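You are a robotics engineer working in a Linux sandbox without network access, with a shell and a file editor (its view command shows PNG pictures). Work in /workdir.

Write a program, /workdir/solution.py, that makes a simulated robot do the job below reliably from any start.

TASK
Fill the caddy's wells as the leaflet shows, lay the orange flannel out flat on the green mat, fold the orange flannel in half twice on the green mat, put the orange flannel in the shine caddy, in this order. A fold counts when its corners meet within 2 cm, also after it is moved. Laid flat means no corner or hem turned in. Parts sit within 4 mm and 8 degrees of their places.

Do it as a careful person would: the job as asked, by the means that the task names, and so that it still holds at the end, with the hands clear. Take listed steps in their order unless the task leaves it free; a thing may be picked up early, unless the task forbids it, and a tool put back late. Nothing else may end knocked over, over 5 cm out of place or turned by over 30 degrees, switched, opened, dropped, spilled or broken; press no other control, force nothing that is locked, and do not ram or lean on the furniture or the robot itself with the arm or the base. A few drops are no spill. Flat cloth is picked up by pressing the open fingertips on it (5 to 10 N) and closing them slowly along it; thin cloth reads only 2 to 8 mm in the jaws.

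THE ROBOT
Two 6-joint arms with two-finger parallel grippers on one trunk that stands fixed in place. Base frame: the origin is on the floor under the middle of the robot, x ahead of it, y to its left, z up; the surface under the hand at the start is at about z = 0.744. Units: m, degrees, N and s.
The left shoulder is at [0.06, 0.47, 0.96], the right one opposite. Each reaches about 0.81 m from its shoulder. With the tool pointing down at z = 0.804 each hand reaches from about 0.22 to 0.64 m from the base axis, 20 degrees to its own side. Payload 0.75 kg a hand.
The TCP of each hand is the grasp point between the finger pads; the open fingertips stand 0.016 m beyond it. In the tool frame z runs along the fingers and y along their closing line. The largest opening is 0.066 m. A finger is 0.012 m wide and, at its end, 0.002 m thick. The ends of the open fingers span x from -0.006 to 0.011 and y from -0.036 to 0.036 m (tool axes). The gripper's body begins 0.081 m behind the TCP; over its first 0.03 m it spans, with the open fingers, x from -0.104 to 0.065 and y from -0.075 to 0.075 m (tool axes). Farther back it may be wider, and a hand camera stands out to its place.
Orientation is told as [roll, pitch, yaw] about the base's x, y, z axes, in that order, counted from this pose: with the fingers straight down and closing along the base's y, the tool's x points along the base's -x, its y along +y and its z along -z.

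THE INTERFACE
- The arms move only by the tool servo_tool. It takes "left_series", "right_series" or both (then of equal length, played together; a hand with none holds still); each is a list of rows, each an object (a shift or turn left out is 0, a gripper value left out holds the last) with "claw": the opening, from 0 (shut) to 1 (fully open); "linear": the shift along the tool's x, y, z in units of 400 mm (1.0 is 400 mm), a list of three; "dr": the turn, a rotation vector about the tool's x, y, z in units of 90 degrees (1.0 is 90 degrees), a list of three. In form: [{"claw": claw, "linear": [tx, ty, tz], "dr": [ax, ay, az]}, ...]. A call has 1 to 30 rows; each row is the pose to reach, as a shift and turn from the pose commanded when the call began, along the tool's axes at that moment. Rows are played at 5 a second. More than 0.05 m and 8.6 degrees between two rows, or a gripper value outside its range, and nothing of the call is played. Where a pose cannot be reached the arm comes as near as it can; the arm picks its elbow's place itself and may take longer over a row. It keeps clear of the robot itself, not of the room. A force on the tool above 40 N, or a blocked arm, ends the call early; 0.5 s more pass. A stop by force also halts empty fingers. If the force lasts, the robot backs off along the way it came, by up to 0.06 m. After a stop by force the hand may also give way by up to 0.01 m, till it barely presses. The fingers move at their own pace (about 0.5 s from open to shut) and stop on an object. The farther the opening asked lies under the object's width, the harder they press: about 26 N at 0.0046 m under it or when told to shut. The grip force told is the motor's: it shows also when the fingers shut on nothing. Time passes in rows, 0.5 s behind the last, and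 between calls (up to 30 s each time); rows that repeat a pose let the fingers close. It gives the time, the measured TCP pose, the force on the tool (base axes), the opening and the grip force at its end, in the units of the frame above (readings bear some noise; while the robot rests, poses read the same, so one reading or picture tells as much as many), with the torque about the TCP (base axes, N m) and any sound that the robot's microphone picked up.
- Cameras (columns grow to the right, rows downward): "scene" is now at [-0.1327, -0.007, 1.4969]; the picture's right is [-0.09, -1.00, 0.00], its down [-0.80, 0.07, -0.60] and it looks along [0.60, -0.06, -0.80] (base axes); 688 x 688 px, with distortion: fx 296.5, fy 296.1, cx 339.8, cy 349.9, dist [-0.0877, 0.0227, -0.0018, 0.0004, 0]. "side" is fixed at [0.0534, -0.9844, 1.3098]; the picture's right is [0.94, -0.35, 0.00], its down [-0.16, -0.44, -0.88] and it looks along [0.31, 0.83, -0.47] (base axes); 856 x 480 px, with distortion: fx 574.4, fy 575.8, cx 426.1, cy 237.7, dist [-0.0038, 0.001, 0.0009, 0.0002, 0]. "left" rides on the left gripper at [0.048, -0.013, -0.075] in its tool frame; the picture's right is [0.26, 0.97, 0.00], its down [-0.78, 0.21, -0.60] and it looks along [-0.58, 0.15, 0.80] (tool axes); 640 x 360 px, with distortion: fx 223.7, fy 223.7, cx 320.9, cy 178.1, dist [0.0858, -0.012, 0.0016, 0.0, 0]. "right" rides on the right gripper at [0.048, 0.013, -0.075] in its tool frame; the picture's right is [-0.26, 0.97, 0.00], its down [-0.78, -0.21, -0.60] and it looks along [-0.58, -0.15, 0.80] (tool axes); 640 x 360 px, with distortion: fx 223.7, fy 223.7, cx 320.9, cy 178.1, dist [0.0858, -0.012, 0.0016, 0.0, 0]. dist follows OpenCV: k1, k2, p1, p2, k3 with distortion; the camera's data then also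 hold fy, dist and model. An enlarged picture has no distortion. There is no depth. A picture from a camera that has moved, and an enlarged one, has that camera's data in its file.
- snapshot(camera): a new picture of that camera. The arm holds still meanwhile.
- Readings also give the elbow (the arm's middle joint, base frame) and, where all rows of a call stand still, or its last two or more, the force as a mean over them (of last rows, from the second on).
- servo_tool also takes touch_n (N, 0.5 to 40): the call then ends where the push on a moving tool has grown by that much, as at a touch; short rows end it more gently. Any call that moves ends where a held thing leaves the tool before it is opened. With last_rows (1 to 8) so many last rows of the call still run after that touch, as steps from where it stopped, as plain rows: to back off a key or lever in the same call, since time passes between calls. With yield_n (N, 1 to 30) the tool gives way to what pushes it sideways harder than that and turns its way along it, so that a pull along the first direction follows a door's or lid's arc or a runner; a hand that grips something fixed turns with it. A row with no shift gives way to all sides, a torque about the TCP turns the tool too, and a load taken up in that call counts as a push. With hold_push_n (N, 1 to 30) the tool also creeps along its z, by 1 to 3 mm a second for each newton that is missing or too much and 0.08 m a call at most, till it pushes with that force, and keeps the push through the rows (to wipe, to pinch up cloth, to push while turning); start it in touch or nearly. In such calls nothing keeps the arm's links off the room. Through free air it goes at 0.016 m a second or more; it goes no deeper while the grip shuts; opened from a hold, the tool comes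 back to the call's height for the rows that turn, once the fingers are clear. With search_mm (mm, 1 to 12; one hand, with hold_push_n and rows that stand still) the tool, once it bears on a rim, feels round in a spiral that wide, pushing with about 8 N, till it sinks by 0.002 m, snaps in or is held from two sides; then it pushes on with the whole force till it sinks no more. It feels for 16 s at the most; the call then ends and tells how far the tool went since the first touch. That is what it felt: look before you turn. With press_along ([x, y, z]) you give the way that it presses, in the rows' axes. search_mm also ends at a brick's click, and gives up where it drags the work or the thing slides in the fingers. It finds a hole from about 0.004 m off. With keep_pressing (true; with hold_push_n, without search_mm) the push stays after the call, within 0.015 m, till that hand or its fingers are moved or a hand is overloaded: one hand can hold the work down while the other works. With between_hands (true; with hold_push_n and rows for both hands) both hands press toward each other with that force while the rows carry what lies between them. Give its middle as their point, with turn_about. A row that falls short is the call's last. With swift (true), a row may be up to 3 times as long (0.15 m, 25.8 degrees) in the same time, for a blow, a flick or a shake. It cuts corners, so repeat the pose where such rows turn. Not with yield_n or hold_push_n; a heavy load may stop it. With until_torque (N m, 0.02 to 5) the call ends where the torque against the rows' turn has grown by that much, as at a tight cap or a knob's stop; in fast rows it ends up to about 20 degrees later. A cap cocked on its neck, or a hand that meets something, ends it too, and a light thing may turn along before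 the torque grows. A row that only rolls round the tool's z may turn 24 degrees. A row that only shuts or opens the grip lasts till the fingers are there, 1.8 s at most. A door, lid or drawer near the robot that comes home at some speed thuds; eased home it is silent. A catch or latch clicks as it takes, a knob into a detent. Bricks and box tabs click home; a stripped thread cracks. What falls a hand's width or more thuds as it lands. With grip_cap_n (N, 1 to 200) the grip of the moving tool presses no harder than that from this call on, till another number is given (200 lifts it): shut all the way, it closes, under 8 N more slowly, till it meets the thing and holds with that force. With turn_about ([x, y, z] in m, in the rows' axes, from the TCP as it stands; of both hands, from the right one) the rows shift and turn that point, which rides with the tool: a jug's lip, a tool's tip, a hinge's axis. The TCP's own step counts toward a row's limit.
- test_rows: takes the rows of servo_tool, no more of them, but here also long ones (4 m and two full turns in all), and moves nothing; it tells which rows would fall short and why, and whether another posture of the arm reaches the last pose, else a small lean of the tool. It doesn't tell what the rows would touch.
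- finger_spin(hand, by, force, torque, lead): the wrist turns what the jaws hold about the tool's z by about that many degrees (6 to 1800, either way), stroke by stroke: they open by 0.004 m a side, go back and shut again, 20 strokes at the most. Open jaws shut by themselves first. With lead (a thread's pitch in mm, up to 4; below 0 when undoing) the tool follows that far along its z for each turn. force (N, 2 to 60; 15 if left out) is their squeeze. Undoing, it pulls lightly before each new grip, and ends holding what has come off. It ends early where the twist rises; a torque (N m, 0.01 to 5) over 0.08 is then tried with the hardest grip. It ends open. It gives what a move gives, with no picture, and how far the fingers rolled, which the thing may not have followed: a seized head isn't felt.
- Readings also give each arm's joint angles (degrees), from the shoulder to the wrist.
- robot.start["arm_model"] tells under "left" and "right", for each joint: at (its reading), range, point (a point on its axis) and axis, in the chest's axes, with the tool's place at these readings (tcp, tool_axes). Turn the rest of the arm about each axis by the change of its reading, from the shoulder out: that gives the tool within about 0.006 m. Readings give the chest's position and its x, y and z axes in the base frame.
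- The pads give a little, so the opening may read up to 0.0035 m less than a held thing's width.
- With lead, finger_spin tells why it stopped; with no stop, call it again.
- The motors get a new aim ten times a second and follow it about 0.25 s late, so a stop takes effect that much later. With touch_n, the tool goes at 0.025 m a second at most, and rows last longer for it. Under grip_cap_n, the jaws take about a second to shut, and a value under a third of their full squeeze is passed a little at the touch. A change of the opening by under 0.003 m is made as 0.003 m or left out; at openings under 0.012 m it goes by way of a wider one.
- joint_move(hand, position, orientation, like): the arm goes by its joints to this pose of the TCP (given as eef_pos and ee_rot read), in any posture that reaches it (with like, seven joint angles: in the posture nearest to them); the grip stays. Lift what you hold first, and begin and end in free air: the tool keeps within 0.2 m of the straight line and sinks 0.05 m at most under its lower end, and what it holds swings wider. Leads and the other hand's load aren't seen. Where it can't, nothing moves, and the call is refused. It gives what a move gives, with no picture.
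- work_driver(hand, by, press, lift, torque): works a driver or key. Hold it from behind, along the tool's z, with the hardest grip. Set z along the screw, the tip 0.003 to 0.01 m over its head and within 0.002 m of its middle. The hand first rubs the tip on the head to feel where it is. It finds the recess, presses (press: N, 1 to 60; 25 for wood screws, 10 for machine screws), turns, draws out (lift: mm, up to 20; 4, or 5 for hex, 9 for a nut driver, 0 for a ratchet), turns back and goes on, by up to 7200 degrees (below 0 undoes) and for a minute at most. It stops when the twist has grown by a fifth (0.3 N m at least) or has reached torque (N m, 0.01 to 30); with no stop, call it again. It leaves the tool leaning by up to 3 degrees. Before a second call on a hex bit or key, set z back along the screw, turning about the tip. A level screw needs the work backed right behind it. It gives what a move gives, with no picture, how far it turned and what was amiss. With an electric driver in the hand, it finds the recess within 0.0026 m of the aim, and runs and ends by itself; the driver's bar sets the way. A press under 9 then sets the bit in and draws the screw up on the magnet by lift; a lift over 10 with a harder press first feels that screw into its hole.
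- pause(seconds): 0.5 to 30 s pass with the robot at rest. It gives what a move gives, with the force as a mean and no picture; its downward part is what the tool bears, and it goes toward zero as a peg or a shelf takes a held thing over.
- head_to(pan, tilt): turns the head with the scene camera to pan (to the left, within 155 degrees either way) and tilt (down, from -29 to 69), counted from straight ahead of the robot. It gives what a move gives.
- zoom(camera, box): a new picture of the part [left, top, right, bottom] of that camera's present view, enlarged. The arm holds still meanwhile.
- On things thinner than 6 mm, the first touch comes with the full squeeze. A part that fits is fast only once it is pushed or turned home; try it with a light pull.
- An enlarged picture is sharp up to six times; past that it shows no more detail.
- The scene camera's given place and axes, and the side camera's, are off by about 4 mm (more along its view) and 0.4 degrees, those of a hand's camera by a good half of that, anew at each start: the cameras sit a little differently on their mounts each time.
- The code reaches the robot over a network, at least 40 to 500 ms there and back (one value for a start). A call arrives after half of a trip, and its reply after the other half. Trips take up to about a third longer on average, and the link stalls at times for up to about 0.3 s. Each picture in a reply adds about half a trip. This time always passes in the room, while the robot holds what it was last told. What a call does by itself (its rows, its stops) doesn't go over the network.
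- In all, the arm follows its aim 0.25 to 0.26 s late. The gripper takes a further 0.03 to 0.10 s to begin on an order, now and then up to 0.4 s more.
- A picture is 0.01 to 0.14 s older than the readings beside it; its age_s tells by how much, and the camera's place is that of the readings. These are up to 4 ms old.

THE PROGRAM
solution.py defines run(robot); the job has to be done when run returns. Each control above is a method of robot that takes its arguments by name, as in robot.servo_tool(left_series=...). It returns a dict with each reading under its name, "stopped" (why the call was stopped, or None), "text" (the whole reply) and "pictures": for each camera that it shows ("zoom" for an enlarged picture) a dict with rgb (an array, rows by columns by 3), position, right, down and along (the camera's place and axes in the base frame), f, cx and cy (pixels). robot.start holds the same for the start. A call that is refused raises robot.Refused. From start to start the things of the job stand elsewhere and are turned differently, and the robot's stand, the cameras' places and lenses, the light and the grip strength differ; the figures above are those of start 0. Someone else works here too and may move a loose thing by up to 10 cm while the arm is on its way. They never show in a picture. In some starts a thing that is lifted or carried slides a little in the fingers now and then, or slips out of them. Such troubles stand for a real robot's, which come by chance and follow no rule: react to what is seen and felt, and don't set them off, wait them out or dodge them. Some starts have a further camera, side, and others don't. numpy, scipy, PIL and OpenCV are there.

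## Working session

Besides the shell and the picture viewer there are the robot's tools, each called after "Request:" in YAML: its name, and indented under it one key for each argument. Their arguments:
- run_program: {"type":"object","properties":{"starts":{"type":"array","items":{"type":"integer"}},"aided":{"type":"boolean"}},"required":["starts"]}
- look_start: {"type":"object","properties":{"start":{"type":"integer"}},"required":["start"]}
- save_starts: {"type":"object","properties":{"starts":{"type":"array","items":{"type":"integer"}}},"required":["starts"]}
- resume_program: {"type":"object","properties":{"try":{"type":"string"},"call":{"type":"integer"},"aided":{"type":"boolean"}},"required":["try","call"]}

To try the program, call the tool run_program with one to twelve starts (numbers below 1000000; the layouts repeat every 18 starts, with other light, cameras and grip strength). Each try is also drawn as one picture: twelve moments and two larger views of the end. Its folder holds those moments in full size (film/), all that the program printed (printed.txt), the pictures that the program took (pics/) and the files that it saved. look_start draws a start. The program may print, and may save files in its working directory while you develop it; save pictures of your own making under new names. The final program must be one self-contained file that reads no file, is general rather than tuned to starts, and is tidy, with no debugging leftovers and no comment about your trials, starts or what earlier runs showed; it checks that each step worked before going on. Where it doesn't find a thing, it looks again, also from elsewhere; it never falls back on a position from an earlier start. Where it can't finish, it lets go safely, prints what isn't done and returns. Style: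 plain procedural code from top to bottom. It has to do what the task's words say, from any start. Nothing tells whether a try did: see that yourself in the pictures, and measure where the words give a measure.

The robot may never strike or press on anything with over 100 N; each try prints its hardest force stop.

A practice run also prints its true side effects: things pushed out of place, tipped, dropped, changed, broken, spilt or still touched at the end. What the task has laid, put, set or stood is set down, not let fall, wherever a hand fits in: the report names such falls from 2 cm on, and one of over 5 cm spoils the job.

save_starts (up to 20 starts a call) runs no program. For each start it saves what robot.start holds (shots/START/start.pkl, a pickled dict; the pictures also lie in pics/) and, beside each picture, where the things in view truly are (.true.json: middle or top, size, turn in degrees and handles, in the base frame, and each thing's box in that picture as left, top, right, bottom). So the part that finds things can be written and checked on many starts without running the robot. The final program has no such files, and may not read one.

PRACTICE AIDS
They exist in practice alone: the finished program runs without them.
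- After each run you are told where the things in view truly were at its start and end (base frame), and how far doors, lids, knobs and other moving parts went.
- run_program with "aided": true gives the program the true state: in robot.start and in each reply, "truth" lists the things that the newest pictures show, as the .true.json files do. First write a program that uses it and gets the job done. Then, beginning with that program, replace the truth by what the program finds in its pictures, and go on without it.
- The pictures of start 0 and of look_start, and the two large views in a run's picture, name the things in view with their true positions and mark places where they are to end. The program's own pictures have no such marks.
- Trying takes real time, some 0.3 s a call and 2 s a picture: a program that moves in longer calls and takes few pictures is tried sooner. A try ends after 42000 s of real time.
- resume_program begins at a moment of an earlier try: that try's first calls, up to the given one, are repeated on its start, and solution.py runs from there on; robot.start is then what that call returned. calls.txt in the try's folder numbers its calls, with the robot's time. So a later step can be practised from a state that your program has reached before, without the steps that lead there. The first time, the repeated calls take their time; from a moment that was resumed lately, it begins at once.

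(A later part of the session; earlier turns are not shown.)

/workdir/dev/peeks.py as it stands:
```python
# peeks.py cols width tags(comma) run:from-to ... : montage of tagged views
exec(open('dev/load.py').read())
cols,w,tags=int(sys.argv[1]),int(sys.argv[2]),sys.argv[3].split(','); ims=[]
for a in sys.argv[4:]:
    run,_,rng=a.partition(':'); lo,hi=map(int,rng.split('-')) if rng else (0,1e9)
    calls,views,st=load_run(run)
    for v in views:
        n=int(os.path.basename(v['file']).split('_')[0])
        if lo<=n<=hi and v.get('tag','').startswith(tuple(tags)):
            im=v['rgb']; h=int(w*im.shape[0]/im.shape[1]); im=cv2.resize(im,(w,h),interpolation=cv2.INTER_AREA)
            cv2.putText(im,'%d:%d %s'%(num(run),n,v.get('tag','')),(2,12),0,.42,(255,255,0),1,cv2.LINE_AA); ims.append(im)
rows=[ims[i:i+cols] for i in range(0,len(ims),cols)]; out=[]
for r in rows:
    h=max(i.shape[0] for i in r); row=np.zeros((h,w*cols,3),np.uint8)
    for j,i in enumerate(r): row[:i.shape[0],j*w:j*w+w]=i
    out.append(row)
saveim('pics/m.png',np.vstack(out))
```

```bash
cd /workdir && cat dev/20_survey.py && cat dev/build.sh dev/show.sh dev/t70.py
```

```text
# ---------------------------------------------------------------- the mat and the caddy

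BENCH_Z, MAT_Z, TRAY_Z, DECK_Z, WALL_Z = 0.740, 0.744, 0.746, 0.759, 0.770
MAT_HALF = 0.18
CADDY_HALF = np.array([0.1475, 0.125])
DECK_BACK = -0.06  # where the deck with the wells meets the tray, along the caddy
WELLS = np.array([[-0.1025, 0.083], [-0.1025, 0.020], [-0.1025, -0.037], [-0.1025, -0.095]])
WELL_RADII = np.array([0.029, 0.015, 0.023, 0.0175])
BENCH_LOW, BENCH_HIGH = (0.17, -0.75), (0.85, 0.80)  # the part of the bench that is searched


def log_colours(view, blur=0.8):
    return np.log(cv2.GaussianBlur(view["rgb"].astype(np.float32), (0, 0), blur) + 6)


def patches(mask, smallest):
    """The connected parts of a mask, largest first."""
    count, labels, stats, _ = cv2.connectedComponentsWithStats(mask.astype(np.uint8), connectivity=4)
    order = sorted(range(1, count), key=lambda k: -stats[k, cv2.CC_STAT_AREA])
    return [labels == k for k in order if stats[k, cv2.CC_STAT_AREA] >= smallest]


def opened(mask, size):
    kernel = cv2.getStructuringElement(cv2.MORPH_ELLIPSE, (size, size))
    return cv2.morphologyEx(mask.astype(np.uint8), cv2.MORPH_OPEN, kernel) > 0


def filled(mask):
    outlines, _ = cv2.findContours(mask.astype(np.uint8), cv2.RETR_EXTERNAL, cv2.CHAIN_APPROX_SIMPLE)
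    return cv2.drawContours(np.zeros(mask.shape, np.uint8), outlines, -1, 1, cv2.FILLED) > 0


def bench_colour(colours):
    """The most common pale, nearly grey colour among these."""
    colours = colours.reshape(-1, 3)
    grey = colours[(np.ptp(colours, axis=1) < 0.3) & (colours.mean(1) > np.median(colours.mean(1)) - 0.1)]
    return np.median(grey, axis=0)


def bench_seen(view):
    """The colour of the grey bench in a wide view."""
    pixels = project(view, level_grid((PLATFORM_X + 0.06, BENCH_LOW[1]), BENCH_HIGH, 0.005, BENCH_Z).reshape(-1, 3))
    return bench_colour(sample(log_colours(view), pixels[sample(free_of_fingers(view), pixels) > 0.99]))


def spot_mat(view):
    """The rough frame of the mat: a dark green square of the right size, whose near edge may be hidden."""
    cell = 0.003
    grid = level_grid(BENCH_LOW, BENCH_HIGH, cell, MAT_Z)
    colours = sample(log_colours(view), project(view, grid))
    tint = colours - bench_colour(colours)
    green = tint[..., 1] - (tint[..., 0] + tint[..., 2]) / 2
    for patch in patches(opened((tint.mean(-1) < -0.25) & (green > 0.045), 5), 0.05 / cell ** 2):
        points = grid[patch]
        yaw = wrapped(math.radians(cv2.minAreaRect(points[:, :2].astype(np.float32))[2]), math.pi / 2)
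        low, high = np.percentile(to_frame((0, 0, yaw), points), [0.5, 99.5], axis=0)
        if abs(high[1] - low[1] - 2 * MAT_HALF) < 0.04:
            middle = from_frame((0, 0, yaw), [high[0] - MAT_HALF, (low[1] + high[1]) / 2, 0])
            return np.array([middle[0], middle[1], yaw])
    return None


def spot_caddy(view, mat):
    """The rough frame of the caddy: a wooden oblong of the right size beside the mat. Its near edge may be hidden."""
    cell = 0.003
    grid = level_grid(BENCH_LOW, BENCH_HIGH, cell, DECK_Z)
    colours = sample(log_colours(view), project(view, grid))
    tint = colours - bench_colour(colours)
    wood = np.where((tint[..., 0] - tint[..., 1] > 0.15) & (tint[..., 0] - tint[..., 2] < 1.0), 1.0, -1.0)
    wood = np.float32(wood * (grid[..., 0] > hidden_before(view)))
    best, found = 0.4, None
    for yaw in np.radians(np.arange(-30, 31, 2)):
        offsets = level_grid((-70 * cell,) * 2, (70.5 * cell,) * 2, cell, 0.0)
        beyond = (np.abs(to_frame((0, 0, yaw), offsets)[..., :2]) - CADDY_HALF - (0.011, 0.008)).max(-1)
        pattern = (-np.sign(beyond) * (np.abs(beyond) < 0.015)).astype(np.float32)
        scores = cv2.filter2D(wood, -1, pattern / np.abs(pattern).sum(), borderType=cv2.BORDER_CONSTANT)
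        scores *= np.linalg.norm(grid[..., :2] - mat[:2], axis=-1) < 0.47
        if scores.max() > best:
            best, found = scores.max(), np.r_[grid.reshape(-1, 3)[scores.argmax(), :2], yaw]
    return found


def box_outline(view, frame, half, top, count):
    """Points and outward normals, in its frame, along the outline that a low box shows against the bench."""
    eye = to_frame(frame, view["position"])
    points, normals = [], []
    for axis, sign in ((0, 1), (0, -1), (1, 1), (1, -1)):
        side = np.zeros((count, 3))
        side[:, axis] = sign * half[axis]
        side[:, 1 - axis] = np.linspace(-0.94, 0.94, count) * half[1 - axis]
        side[:, 2] = BENCH_Z if sign * eye[axis] > half[axis] else top(side)
        points.append(side)
        normals.append(np.tile(sign * np.eye(3)[axis], (count, 1)))
    return np.concatenate(points), np.concatenate(normals)


def ring(radius, count):
    normals = np.array([heading(angle) for angle in np.linspace(0, 2 * math.pi, count, endpoint=False)])
    return radius * normals, normals


def well_outlines(numbers):
    rings = [ring(WELL_RADII[k], 28) for k in numbers]
    return (np.concatenate([points + np.r_[WELLS[k], DECK_Z] for k, (points, _) in zip(numbers, rings)]),
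            np.concatenate([normals for _, normals in rings]))


# Points that enclose a finger, in tool axes, with y counted outward from its gripping face.
FINGER = np.array([[0.0095, -0.0015, 0.017], [-0.003, -0.0015, 0.017], [0.0095, 0.004, 0.017], [0.019, 0.026, -0.030],
                   [0.027, 0.025, -0.046], [0.025, 0.026, -0.058], [0.024, -0.001, -0.050], [-0.024, -0.001, -0.056],
                   [-0.024, 0.045, -0.060], [0.010, 0.045, -0.060]])


def free_of_fingers(view):
    """A mask of the pixels that the camera's own hand does not cover."""
    mask = np.ones(view["rgb"].shape[:2], np.float32)
    mask[:2], mask[-2:], mask[:, :2], mask[:, -2:] = 0, 0, 0, 0
    if "hand" in view:
        for sign in (1, -1):
            pixels = project(in_tool_frame(view), (FINGER + [0, view["opening"] / 2, 0]) * [1, sign, 1])
            cv2.fillConvexPoly(mask, cv2.convexHull(np.round(pixels).astype(np.int32)), 0)
    return mask


def find_edges(view, points, normals, reach, strength, free, tangents=None):
    """Searches across each outline point for its edge. Gives the points found, their pixels and pixel normals."""
    colours = view.setdefault("colours", None)
    if colours is None:
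        colours = view["colours"] = log_colours(view)
    tangents = np.cross(normals, UP) if tangents is None else tangents
    pixels = project(view, points)
    along = project(view, points + 0.0005 * tangents) - pixels
    across = along[:, ::-1] * [-1, 1] / (np.linalg.norm(along, axis=1, keepdims=True) + 1e-9)
    across *= np.sign(((project(view, points + 0.0005 * normals) - pixels) * across).sum(1, keepdims=True))
    offsets = np.arange(-reach - 2.0, reach + 2.1, 0.5)
    line = pixels[:, None] + offsets[None, :, None] * across[:, None]
    values, usable = sample(colours, line), sample(free, line) > 0.99
    usable = usable[:, :-8] & usable[:, 8:]
    scores = strength(values[:, :-8], values[:, 8:]) * usable
    steps = np.linalg.norm(np.exp(values[:, 5:-3]) - np.exp(values[:, 3:-5]), axis=-1) * (scores > 0)
    best = (steps * scores)[:, 1:-1].argmax(1) + 1
    before, peak, after = (steps[np.arange(len(points)), best + k] for k in (-1, 0, 1))
    shift = offsets[4:-4][best] + 0.25 * (before - after) / np.minimum(before - 2 * peak + after, -1e-6)
    ahead = (points - view["position"]) @ view["along"] > 0.02
    good = ahead & (np.minimum(before, after) > 0) & (peak >= np.maximum(before, after)) & usable[:, len(offsets) // 2 - 4]
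    return good, (pixels + shift[:, None] * across)[good], across[good]


def edge_misses(view, points, pixels, normals):
    return ((project(view, points) - pixels) * normals).sum(1)


def mat_edges(view, frame, reach, free):
    inside = project(view, from_frame(frame, level_grid((-0.14, -0.14), (0.15, 0.15), 0.01, MAT_Z).reshape(-1, 3)))
    inside = inside[sample(free, inside) > 0.99]
    if len(inside) < 10:
        return np.zeros((0, 3)), np.zeros((0, 2)), np.zeros((0, 2))
    mat = np.median(sample(log_colours(view), inside), axis=0)

    def strength(inner, outer):
        tint = inner - mat
        like_mat = (np.ptp(tint, axis=-1) < 0.14) & (tint[..., 0] - tint[..., 1] < 0.075) & (np.abs(tint.mean(-1)) < 0.5)
        step = outer - inner
        like_bench = (np.ptp(step, axis=-1) < 0.4) & ((outer - mat).mean(-1) < 0.95)
        return np.clip(step.mean(-1) - 0.1, 0, 0.3) * like_mat * like_bench

    points, normals = box_outline(view, frame, (MAT_HALF, MAT_HALF), lambda side: MAT_Z, 36)
    shown = from_frame(frame, points)[:, 0] > hidden_before(view)
    points, normals = points[shown], normals[shown]
    good, pixels, across = find_edges(view, from_frame(frame, points), from_frame((0, 0, frame[2]), normals), reach,
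                                      strength, free)
    return points[good], pixels, across


def hidden_before(view, z=BENCH_Z):
    """What lies at this height and nearer than this x is hidden from the camera by the robot's stand."""
    eye = view["position"]
    beyond = (PLATFORM_X - eye[0]) * (PLATFORM_Z - z) / max(eye[2] - PLATFORM_Z, 0.01)
    return PLATFORM_X + np.maximum(beyond, 0.0) + 0.012


def well_to_wood(inner, outer):
    return np.clip(outer[..., 0] - inner[..., 0] - 0.15, 0, 0.4) * (outer[..., 0] - outer[..., 2] > 0.25)


def caddy_edges(view, frame, reach, free, wells):
    def wood_to_bench(inner, outer):
        step = outer - inner
        return np.clip(step[..., 2] - step[..., 0] - 0.25, 0, 0.4) * (step[..., 2] > 0.1)

    parts = [(box_outline(view, frame, CADDY_HALF, lambda side: np.where(side[:, 0] > DECK_BACK, WALL_Z, DECK_Z), 26),
              wood_to_bench)]
    if wells:
        parts.append((well_outlines(wells), well_to_wood))
    found = []
    for (points, normals), strength in parts:
        good, pixels, across = find_edges(view, from_frame(frame, points), from_frame((0, 0, frame[2]), normals),
                                          reach, strength, free)
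        found.append((points[good], pixels, across))
    return [np.concatenate(column) for column in zip(*found)]


def corners_of(frame, half, z):
    return from_frame(frame, [[a * half[0], b * half[1], z] for a, b in ((1, 1), (-1, 1), (-1, -1), (1, -1))])


def survey():
    """Finds the mat and the caddy, and from their shapes the errors of the scene camera's given place."""
    for attempt in range(3):
        view = scene_view()
        mat = spot_mat(view)
        caddy = None if mat is None else spot_caddy(view, mat)
        if caddy is not None:
            break
        command("head_to", pan=(-12.0, 12.0, 0.0)[attempt], tilt=55.0)
    else:
        raise Trouble("the mat or the caddy was not found")
    views = [scene_zoom(corners_of(mat, (MAT_HALF + 0.03, MAT_HALF + 0.03), MAT_Z)),
             scene_zoom(corners_of(caddy, CADDY_HALF + 0.03, DECK_Z))]
    fit_survey(views, mat, caddy)


def fit_survey(views, mat, caddy):
    spread = np.r_[[0.005] * 3, [0.007] * 3]
    guess = np.r_[np.zeros(6), mat, caddy]
    for reach in (22, 10, 5, 4):
        marks = []
        for view in views:
            seen, free = corrected_scene(view, guess[:6]), free_of_fingers(view)
            marks.append((view, mat_edges(seen, guess[6:9], reach, free),
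                          caddy_edges(seen, guess[9:], reach, free, range(4) if reach < 20 else ())))

        def misses(x):
            return np.concatenate([edge_misses(corrected_scene(view, x[:6]), from_frame(frame, points), pixels, normals)
                                   for view, *both in marks
                                   for frame, (points, pixels, normals) in zip((x[6:9], x[9:]), both)]
                                  + [3 * x[:6] / spread])

        fit = least_squares(misses, guess, loss="soft_l1", f_scale=max(0.7, reach / 8), x_scale=0.005)
        guess = fit.x
    state["scene errors"], state["mat"], state["caddy"] = guess[:6], guess[6:9], guess[9:]
    return fit.fun[:-6]


def fit_caddy(view, frame, wells):
    """The frame of the caddy that fits its edges in a picture, or None."""
    for reach in (22, 10, 5, 4):
        points, pixels, normals = caddy_edges(view, frame, reach, free_of_fingers(view), wells if reach < 20 else ())
        if len(points) < 15:
            return None
        fit = least_squares(lambda x: edge_misses(view, from_frame(x, points), pixels, normals), frame, loss="soft_l1",
                            f_scale=max(0.7, reach / 8), x_scale=0.005)
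        frame = fit.x
    return frame if np.sum(np.abs(fit.fun) < 1.5) > 30 else None


def find_caddy(wells):
    """Finds the caddy anew, given the numbers of its empty wells, and gives an enlarged picture of it."""
    for attempt in range(3):
        wide = scene_view()
        state["bench"], rough = bench_seen(wide), spot_caddy(wide, state["mat"])
        if rough is not None:
            view = scene_zoom(corners_of(rough, CADDY_HALF + 0.03, DECK_Z + 0.01))
            found = fit_caddy(view, rough, wells)
            if found is not None:
                state["caddy"] = found
                return view
    raise Trouble("the caddy was not found")


# ---------------------------------------------------------------- calibrating the arms

# Poses from which each hand's camera sees the mat and the caddy: x and y from the mat's middle, z, facing, lean.
LOOKOUTS = {
    "left": [(0.03, 0.30, 0.92, -10, 0), (-0.11, 0.32, 0.93, -40, 5), (0.0, 0.15, 0.89, -100, 10),
             (-0.03, 0.12, 0.90, -70, 5), (-0.20, 0.15, 0.91, -80, 25), (0.03, -0.08, 0.92, -60, 25),
             (-0.10, -0.07, 0.95, -30, 10), (-0.11, 0.01, 0.89, 30, 30)],
    "right": [(-0.10, -0.38, 0.89, 30, -5), (0.05, -0.41, 0.91, 110, 25), (-0.14, -0.16, 0.89, 100, 0),
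              (0.0, 0.0, 0.90, 110, 10), (-0.07, -0.10, 0.89, 50, 10), (-0.03, 0.02, 0.94, 10, 0),
              (-0.03, 0.0, 0.90, -35, 10), (-0.12, -0.19, 0.89, -20, 25)]}


def lookout(hand, x, y, z, facing, lean):
    position = from_frame(state["mat"], [x, y, z])
    position[0] = max(position[0], PLATFORM_X + 0.05)
    out = outward(hand, position)
    axes = tool_axes(state["mat"][2] + math.radians(facing), out * math.radians(lean))
    for _ in range(30):
        if not within_reach(hand, position + 0.02 * out, axes):
            position = position - 0.01 * out
    return position, axes


# The outline of each open fingertip as the right hand's camera sees it, in the plane of the tips (tool x and y).
TIP_OUTLINES = ([(0.0028, 0.0454), (0.0074, 0.0333), (0.0073, 0.0319), (-0.0025, 0.0317), (-0.0161, 0.0363)],
                [(0.0030, -0.0513), (0.0073, -0.0349), (0.0073, -0.0334), (-0.0020, -0.0332), (-0.0139, -0.0410)])


def tip_edges(view, reach):
    """Edge marks on the open fingertips, which show how the camera sits on its mount."""
    def dark_to_light(inner, outer):
        return np.clip((outer - inner).mean(-1) - 0.4, 0, 0.3)

    points, normals = [], []
    for outline in TIP_OUTLINES:
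        corners = np.array([[x, -y * SIDE[view["hand"]], TIP] for x, y in outline])
        inside = corners[[0, 2, 3, 4]].mean(0) + [0, 0.003 * np.sign(corners[0, 1]), 0]
        for a, b in ((0, 1), (2, 3), (3, 4)):
            normal = unit(np.cross(corners[b] - corners[a], UP))
            for share in np.linspace(0.25, 0.75, 4):
                points.append(corners[a] + share * (corners[b] - corners[a]))
                normals.append(normal * np.sign(normal @ (points[-1] - inside)))
    points = np.array(points)
    good, pixels, across = find_edges(in_tool_frame(view), points, np.array(normals), reach, dark_to_light,
                                      np.ones(view["rgb"].shape[:2], np.float32))
    return points[good], pixels, across


# Expected sizes of: joint offsets, give under load, backlash, shift of the arm's foot, of the tool, of the camera,
# and turn of the camera.
ERROR_SPREAD = np.r_[[0.03] * 6, 1e-4, 0.01, 0.01, 0.03, 0.03, 0.03, [1e-4] * 3, [0.004] * 3, [0.004] * 3, [0.001] * 3,
                     [0.0025] * 3, [0.003] * 3]


def fit_arm(views):
    """The errors of an arm's readings, from its camera's views of the mat, the caddy and its own fingertips."""
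    guess = np.zeros(30)
    for reach in (34, 22, 12, 7, 4, 3):
        marks = []
        for view in views:
            seen = corrected_hand(view, guess * ERROR_SPREAD)
            free = free_of_fingers(seen)
            mat, caddy = mat_edges(seen, state["mat"], reach, free), caddy_edges(seen, state["caddy"], reach, free,
                                                                                 range(4) if reach < 8 else ())
            marks.append((view, (np.r_[from_frame(state["mat"], mat[0]), from_frame(state["caddy"], caddy[0])],
                                 np.r_[mat[1], caddy[1]], np.r_[mat[2], caddy[2]]), tip_edges(seen, min(reach, 9))))

        def misses(x):
            rows = [2 * x]
            for view, bench, tips in marks:
                seen = corrected_hand(view, x * ERROR_SPREAD)
                rows += [edge_misses(seen, *bench), edge_misses(in_tool_frame(seen), *tips)]
            return np.concatenate(rows)

        fit = least_squares(misses, guess, loss="soft_l1" if reach > 20 else "cauchy", f_scale=max(1.5, reach / 5),
                            ftol=1e-4, max_nfev=25)
        guess = fit.x
    return guess * ERROR_SPREAD, fit.fun[30:]


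def calibrate(hand):
    """Shows the mat and the caddy to a hand's camera from several poses and learns where the hand truly is."""
    views = []
    for attempt in range(3):
        for number, (x, y, z, facing, lean) in enumerate(LOOKOUTS[hand]):
            position, axes = lookout(hand, x, y, z + 0.02 * attempt, facing + 7 * attempt, lean)
            if number == 0:
                move(hand, at_height(position, 1.0), axes, step=0.045, swing=True)
            move(hand, position, axes, step=0.04, swing=True)
            views.append(hand_view(hand))
        errors, misses = fit_arm(views)
        if np.sum(np.abs(misses) < 1.5) > max(0.7 * len(misses), 45 * len(views)):
            state["errors"][hand] = errors
            state["goal"][hand] = hand_pose(hand)
            return
    raise Trouble(f"the {hand} hand's camera did not see the mat well enough")

#!/bin/bash
# build.sh exp.py -> dev build with logging; build.sh -> final
cd /workdir
if [ -n "$1" ]; then cat dev/[1-8][0-9]_*.py dev/dbg.py "$@" > solution.py; else cat dev/[1-9][0-9]_*.py > solution.py; fi
python3 -m py_compile solution.py && wc -l solution.py; date
#!/bin/bash
# show.sh cols width tags runs...
c=$1; w=$2; t=$3; shift 3
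for r in "$@"; do grep -E "${PAT:-shut|THICK|STOP|SHORT|EMPTY|Error|Trouble}" $r/log.txt | sed -E 's/ sides.*//; s/  +/ /g' | cut -c1-130; done
python3 dev/t70.py "$@"; python3 dev/peeks.py $c $w "$t" "$@"
# corners relative to the lowest one, per stage: t70.py runs...
import sys,re,ast,numpy as np
for run in sys.argv[1:]:
    print('==',run, [l.split('VARIANT')[1].strip() for l in open(run+'/log.txt') if 'VARIANT' in l])
    for l in open(run+'/log.txt'):
        m=re.match(r'(\d+) t\d+ CLOTH (look (first_fold|carried|second_fold|missed|crimped|squeezed)|stowed|end|up|laid|opened|patted|set)\b.*?(\[\[.*?\]\])',l)
        if not m: continue
        c=np.array(ast.literal_eval(m.group(4)))*1000
        d=np.linalg.norm(c[:,None]-c[None],axis=2); dxy=np.linalg.norm((c[:,None]-c[None])[...,:2],axis=2)
        tag=m.group(2).replace('look ','')
        if d.max()>200:
            o=np.argsort(-c[:,1]); L=c[o[:2]]; R=c[o[2:]]
            L=L[np.argsort(L[:,2])]; R=R[np.argsort(R[:,2])]
            print('%4s %-11s L %s z0 %.0f R %s z0 %.0f'%(m.group(1),tag,np.round(L[1]-L[0]).astype(int),L[0,2]-744,np.round(R[1]-R[0]).astype(int),R[0,2]-744))
        else:
            b=np.argmin(c[:,2])
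            print('%4s %-11s'%(m.group(1),tag),' '.join('(%3.0f %3.0f %2.0f)'%tuple(p) for p in c-np.r_[c[b,:2],744]),'max3 %.0f maxxy %.0f'%(d.max(),dxy.max()))
```

```bash
cd /workdir && ls runs | tail -22 | tr '\n' ' ' && python3 dev/t70.py runs/080_start3 runs/086_start3 runs/087* runs/088* | cut -c1-140
```

```text
076_start3 076_start31 076_start35 076_start5 076_start7 076_start9 077_start3 078_start3 079_start3 080_start3 081_start3 082_start3 083_start3 084_start3 085_start3 086_start3 087_start3 088_start3 089_start9 090_start7 091_start9 092_start7 == runs/080_start3 []
 310 first_fold  L [-2  3  1] z0 1 R [13  5  5] z0 1
 328 laid        (  0   0  1) (  5 -48 25) (  1 -49 14) (  5  -2  1) max3 54 maxxy 49
 330 opened      (  0   0  1) (  3  -4 18) (  1  -7 21) (  7  -2  1) max3 21 maxxy 8
 335 carried     (  0   0  1) (  4  -3 17) (  1  -6 20) (  8  -2  1) max3 21 maxxy 8
 346 second_fold (  0   0  1) (  4  -3 15) (  1  -7 17) (  9  -2  1) max3 19 maxxy 9
 362 up          ( -1   5  3) (  1   1 20) ( -3  -2 23) (  0   0  1) max3 22 maxxy 7
 377 missed      (  0   0  1) (  4  -1 14) (  0  -5 16) (  5  -3  1) max3 16 maxxy 6
 393 up          (  0   0  1) (  4  -2 15) (  0  -6 19) (  3  -4  1) max3 19 maxxy 6
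 408 missed      (  0   0  1) (  6  -1 13) (  2  -5 15) (  5  -3  1) max3 15 maxxy 6
 424 up          ( -1   5  2) (  5   5 15) (  1   2 18) (  0   0  1) max3 17 maxxy 7
 439 missed      ( -4   4  2) (  4   6 12) (  1   2 14) (  0   0  1) max3 13 maxxy 8
== runs/086_start3 []
 365 laid        (  0   0  1) (  4  -3 16) (  3  -7 17) (  8  -2  1) max3 18 maxxy 8
 367 laid        (  0   0  1) (  2  -7 15) ( -2 -10 16) (  5  -6  1) max3 18 maxxy 10
 369 laid        ( -2   1 43) (  1  -5 42) ( -4  -8 44) (  0   0 35) max3 13 maxxy 9
 371 laid        (  0   3  6) (  3  -5 19) ( -2  -9 19) (  0   0  4) max3 18 maxxy 12
 376 stowed      (  0   3  6) (  3  -5 19) ( -2  -9 19) (  0   0  4) max3 18 maxxy 12
== runs/087_start3 []
 357 patted      (  0   0  1) (  3  -2 14) (  1  -6 16) (  9  -1  1) max3 18 maxxy 9
 365 patted      (  0   0  1) (  3  -2 14) (  1  -6 16) (  9  -2  1) max3 17 maxxy 9
 373 patted      (  0   0  1) (  3  -3 14) (  0  -7 16) (  9  -2  1) max3 18 maxxy 10
 381 patted      (  0   0  1) (  4  -2 14) (  1  -6 16) (  9  -2  1) max3 17 maxxy 9
 389 patted      (  0   0  1) (  4  -2 14) (  1  -6 16) (  9  -2  1) max3 17 maxxy 9
 397 patted      (  0   0  1) (  3  -3 14) (  0  -7 16) (  9  -2  1) max3 18 maxxy 10
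== runs/088_start3 []
 307 set         L [13  3 12] z0 1 R [20  6 15] z0 2
 311 set         L [0 3 3] z0 1 R [1 4 4] z0 1
 315 set         L [0 3 3] z0 1 R [1 4 4] z0 1
```

```bash
cd /workdir && cat dev/30_parts.py | sed -n 250,498p
```

```text
    """How far the hand, open this wide, stays from things: upright cylinders, each as x, y, radius and top."""
    x, y, radius, top = np.transpose(things)
    points = np.stack([np.c_[x, y, np.maximum(top - drop, BENCH_Z)] for drop in (0.0, 0.02, 0.04)])
    along, across, deep = np.moveaxis((points - pose[0]) @ pose[1], -1, 0)
    rise = TIP - deep
    front, back = (np.where(rise < start, 0.008 + 0.3 * rise, size) for start, size in ((0.09, 0.13), (0.07, 0.07)))
    room = np.hypot(np.maximum(np.maximum(-along - front, along - back), 0),
                    np.maximum(np.abs(across) - np.minimum(width / 2 + 0.004 + 0.55 * rise, 0.08), 0)) - radius
    return room.min(initial=0.015, where=rise > -0.005)


def best_grip(hand, part, place, things, pitches):
    """The tool axes and pitch that leave the fingers round a standing part most room, the wrist turned little."""
    natural, tips, width = bearing(outward(hand, place)), place + part["grip"] * UP, open_width(part)
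    options = sorted((0.002 * abs(roll) + 0.012 * abs(pitch)
                      - hand_room(tips_at(tips, pitched(natural + roll, pitch)), width, things), natural + roll, pitch)
                     for roll in np.radians(np.arange(-120, 121, 10)) for pitch in pitches)
    for _, facing, pitch in options:
        if is_free(hand, *tips_at(tips, pitched(facing, pitch)), width):
            return pitched(facing, pitch), pitch
    return None, None


def over(hand, point, axes):
    """The pose with the fingertips at a point, drawn toward the shoulder if the arm can't reach that."""
    position = tips_at(point, axes)[0]
    for _ in range(20):
        if not within_reach(hand, position, axes):
            position = position - 0.004 * outward(hand, position)
    return position, axes


def withdraw(hand, part):
    """Opens the jaws and lifts the hand over all parts."""
    set_jaws({hand: open_width(part)}, 2)
    move(hand, *over(hand, at_height(held_point(hand), CLEAR_Z), state["goal"][hand][1]), step=0.015)
    reset_aim(hand)


def grip_point(part, place, axis, axes):
    if axis[2]:
        return place + part["grip"] * UP
    return foot_of(part, place, axis) + part["waist"] * axis + 0.007 * axes[:, 2]


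def pick(hand, part, place, axis, axes):
    """Grips a part, guided by the hand's camera. Gives its foot in the tool's axes, or None with the hand up."""
    set_jaws({hand: open_width(part)})
    approach({hand: over(hand, at_height(grip_point(part, place, axis, axes), CLEAR_Z), axes)}, 0.0)
    top = place[2] + (part["height"] if axis[2] else 2 * part["radius"]) + 0.012
    for _ in range(2):
        seen = close_look(hand, part, place, axis)
        if seen is None:
            break
        axes = turn(UP * (1 - axis[2]) * (bearing(seen[1]) - bearing(axis))) @ axes
        place, axis = seen
        if move(hand, *tips_at(at_height(grip_point(part, place, axis, axes), top), axes), step=0.015)["stopped"]:
            break
    else:
        settle([hand], 0.0015, 2)
        if not move(hand, *tips_at(grip_point(part, place, axis, axes), axes), step=0.01)["stopped"]:
            settle([hand], 0.001, 2)
            set_jaws({hand: 0.0}, 2)
            show(hand, "gripped")
            if abs(opening(hand) + 0.0015 - 2 * part["radius"]) < 0.005:
                position, axes = hand_pose(hand)
                return (foot_of(part, place, axis) - position) @ axes * [1, 0, 1]
    withdraw(hand, part)
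    return None


def carry(hand, foot, points, axes, step=0.018):
    """Takes a held part's foot through points. False if the part is lost."""
    for point in points:
        if holds(hand):
            move(hand, *over(hand, point + axes @ (FINGERTIP - foot), axes), step=step)
    return holds(hand)


def lift(hand, foot, end, things):
    """Lifts a held part over the things that lie on its way to a point. Gives that point at this height."""
    position, axes = state["goal"][hand]
    start = position + axes @ foot
    x, y, radius, top = np.transpose(things)
    along, across, _ = to_frame(np.r_[start[:2], bearing(end - start)], np.c_[x, y, top]).T
    near = (along > 0) & (along < np.linalg.norm(end - start) + 0.06) & (np.abs(across) < radius + 0.06)
    height = top.max(initial=MAT_Z + 0.005, where=near) + 0.025
    carry(hand, foot, [at_height(start, height)], axes)
    return at_height(end, height)


def stand_on_mat(hand, part, foot, spot, axes, things):
    """Carries a held part to a spot, lowers it till it bears and lets go. False if it was lost on the way."""
    held = carry(hand, foot, [lift(hand, foot, spot, things), spot + 0.022 * UP], axes)
    if held:
        play({hand: [state["aim"][hand]] * 9}, **push_down([hand], 3.0))
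        show(hand, "stood")
        held = holds(hand)
    withdraw(hand, part)
    return held


def stand_up(part, place, axis, spot, things):
    """Takes a fallen part with the fingers slanting toward its foot, tips it upright and stands it at a spot."""
    options = []
    for slant, skew, hand in itertools.product(np.radians([-35, -25, -12, 0, 15]), (0, 0.15, -0.15, 0.3, -0.3), HANDS):
        axes = pitched(bearing(axis) + skew, slant)
        pose = tips_at(grip_point(part, place, axis, axes), axes)
        if is_free(hand, *pose, open_width(part)):
            options.append((slant + abs(skew) - 60 * min(hand_room(pose, open_width(part), things), 0.004),
                            slant, skew, hand))
    if not options:
        state["out of reach"].append(place)
        return
    _, slant, skew, hand = min(options)
    axes = pitched(bearing(axis) + skew, slant)
    log("STAND UP", hand, slant, skew)
    park([other(hand)])
    foot = pick(hand, part, place, axis, axes)
    if foot is not None:
        carry(hand, foot, [at_height(foot_of(part, place, axis), CLEAR_Z)], axes)
        for pitch, facing in itertools.product(slant + np.radians(np.arange(90, 0, -4)), (1.9, 2.2, 1.6, 2.5)):
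            axes = pitched(-SIDE[hand] * facing, pitch)
            if is_free(hand, spot + part["radius"] * math.cos(pitch - slant) * UP - axes @ foot, axes):
                break
        log("TIPPED", math.degrees(pitch - slant), facing)
        carry(hand, foot, [at_height(spot, CLEAR_Z)], axes)
        stand_on_mat(hand, part, foot, spot + part["radius"] * math.cos(pitch - slant) * UP, axes, things)


def insert(number, foot, axes, things):
    """Carries the part in the right hand over the tray to its well and sinks it in. False if it didn't go in."""
    def foot_now():
        position, frame = hand_pose("right")
        return position + frame @ foot

    part, behind = PARTS[number], 0.075 * heading(state["caddy"][2])
    entry = lift("right", foot, from_frame(state["caddy"], [WELLS[0, 0], CADDY_HALF[1], 0.0]) + behind, things)
    lookout_point = at_height(well_place(number) - 0.008 * level(axes[:, 0]), DECK_Z + 0.045)
    if not carry("right", foot, [entry, lookout_point + behind, lookout_point], axes):
        return False
    view = hand_view("right")
    foot = held_foot(view, part, foot)
    well = well_seen(view, number, foot)
    if well is None or not carry("right", foot, [at_height(well, DECK_Z + 0.005)], axes, 0.012):
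        return False
    settle(["right"], (0.0007, 0.0007, 0.0025), 12)
    show("right", "over well")
    carry("right", foot, [at_height(well, DECK_Z - 0.0045)], axes, 0.002)
    show("right", "tried %.4f" % (DECK_Z - foot_now()[2]))
    deepest = min(part["grip"] - 0.004, DECK_Z - TRAY_Z - 0.001)  # the fingertips must stay out of the well
    if foot_now()[2] < DECK_Z - 0.004 and state["readings"]["right_wrist_force"][2] < 9.0:
        carry("right", foot, [at_height(well, DECK_Z - deepest)], axes, 0.003)
    elif holds("right") and deepest > 0.01:
        play({"right": [state["aim"]["right"]] * 3}, search_mm=4, **push_down(["right"], 6.0))
        take_stock("right")
    show("right", "seated %.4f" % (DECK_Z - foot_now()[2]))
    return foot_now()[2] < DECK_Z - 0.65 * deepest and np.linalg.norm((foot_now() - well)[:2]) < 0.007


def straighten(number, view):
    """Brings the top of a part that leans in its well over that well, between loose jaws. False if none leans there."""
    part, well, top = PARTS[number], well_place(number), leaning_top([view], number)
    if top is None:
        return False
    end, natural = well + max(part["height"] - 0.016, 0.015) * UP, bearing(outward("right", well))
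    options = [pitched(bearing(top - well) + side * angle, pitch) for angle in np.radians([90, 70, 110, 50])
               for pitch in PITCHES for side in (1, -1) if abs(wrapped(bearing(top - well) + side * angle - natural)) < 2.1]
    axes = next((axes for axes in options if all(is_free("right", *tips_at(point, axes)) for point in (top, end))), None)
    if axes is None:
        return False
    set_jaws({"right": open_width(part)})
    approach({"right": over("right", at_height(top, CLEAR_Z + 0.01), axes)}, 0.0)
    top = leaning_top([view, hand_view("right")], number)
    if top is not None:
        start = at_height(top + 0.008 * unit(well - top), max(top[2] - 0.016, end[2]))
        follow({"right": [tips_at(start + height * UP, axes) for height in (0.025, 0.0)]}, step=0.008)
        set_jaws({"right": 2 * girth(part, part["height"] - 0.008) + 0.003}, 3)
        if not move("right", *tips_at(end, axes), step=0.003)["stopped"]:
            settle(["right"], 0.001, 3)
            set_jaws({"right": 0.0}, 3)
    withdraw("right", part)
    return True


def free_spot(things):
    """A place on the mat or beside it where both hands reach, as far as need be from other things."""
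    x, y, radius, _ = np.transpose(things)
    spots = [np.array([max(0.32, state["mat"][0] - 0.14) + ahead, -0.015 + aside, 0.0])
             for ahead in (0.0, 0.05, 0.1) for aside in (0.0, 0.02, -0.03)]
    return surface_at(max(spots, key=lambda spot: (np.hypot(x - spot[0], y - spot[1]) - radius).min(initial=0.05)))


def hand_over(part, place, spot, things):
    """The nearer hand stands a part at a spot. False if it did not get there."""
    hand = min(HANDS, key=lambda hand: np.linalg.norm(place - SHOULDER[hand]))
    axes, pitch = best_grip(hand, part, place, things, PITCHES)
    spot_axes = None if axes is None else best_grip(hand, part, spot, things, [pitch])[0]
    if spot_axes is None:
        state["out of reach"].append(place)
        return False
    park([other(hand)])
    foot = pick(hand, part, place, UP, axes)
    return foot is not None and stand_on_mat(hand, part, foot, spot, spot_axes, things)


def fill_well(number):
    """One try at a well: the left hand stands the part on the mat, where the right hand takes it."""
    part = PARTS[number]
    place, axis, things = find_part(number)
    spot = free_spot(things)
    if not axis[2]:
        stand_up(part, place, axis, spot, things)
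        return
    well_axes, pitch = best_grip("right", part, well_place(number), things, PITCHES)
    spot_axes = None if well_axes is None else best_grip("right", part, spot, things, [pitch])[0]
    if spot_axes is None:
        raise Trouble(f"the well of the {part['name']} is out of reach")
    log("WELL GRIP", pitch, math.degrees(attitude(well_axes)[0]))
    axes = best_grip("right", part, place, things, [pitch])[0]
    if axes is None:
        if not hand_over(part, place, spot, things):
            return
        place, axes = spot, spot_axes
    park(["left"])
    foot = pick("right", part, place, UP, axes)
    if foot is None:
        return
    if not insert(number, foot, well_axes, things) and holds("right"):
        carry("right", foot, [at_height(held_point("right"), CLEAR_Z + 0.02)], well_axes)
        reset_aim("right")
        stand_on_mat("right", part, foot, spot, spot_axes, things)
    else:
        withdraw("right", part)


def fill_wells():
    """Fills the wells in the leaflet's order, looking at all of them after each try."""
    state["filled"], state["doubted"], state["out of reach"] = [], {}, []
    for _ in range(24):
        park(HANDS)
        view = look_at_wells()
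        empty = [number for number in range(4) if number not in state["filled"]]
        mark("wells%d" % _)
        if not empty:
            return
        if not straighten(empty[0], view):
            fill_well(empty[0])
    raise Trouble("the wells could not all be filled")
```

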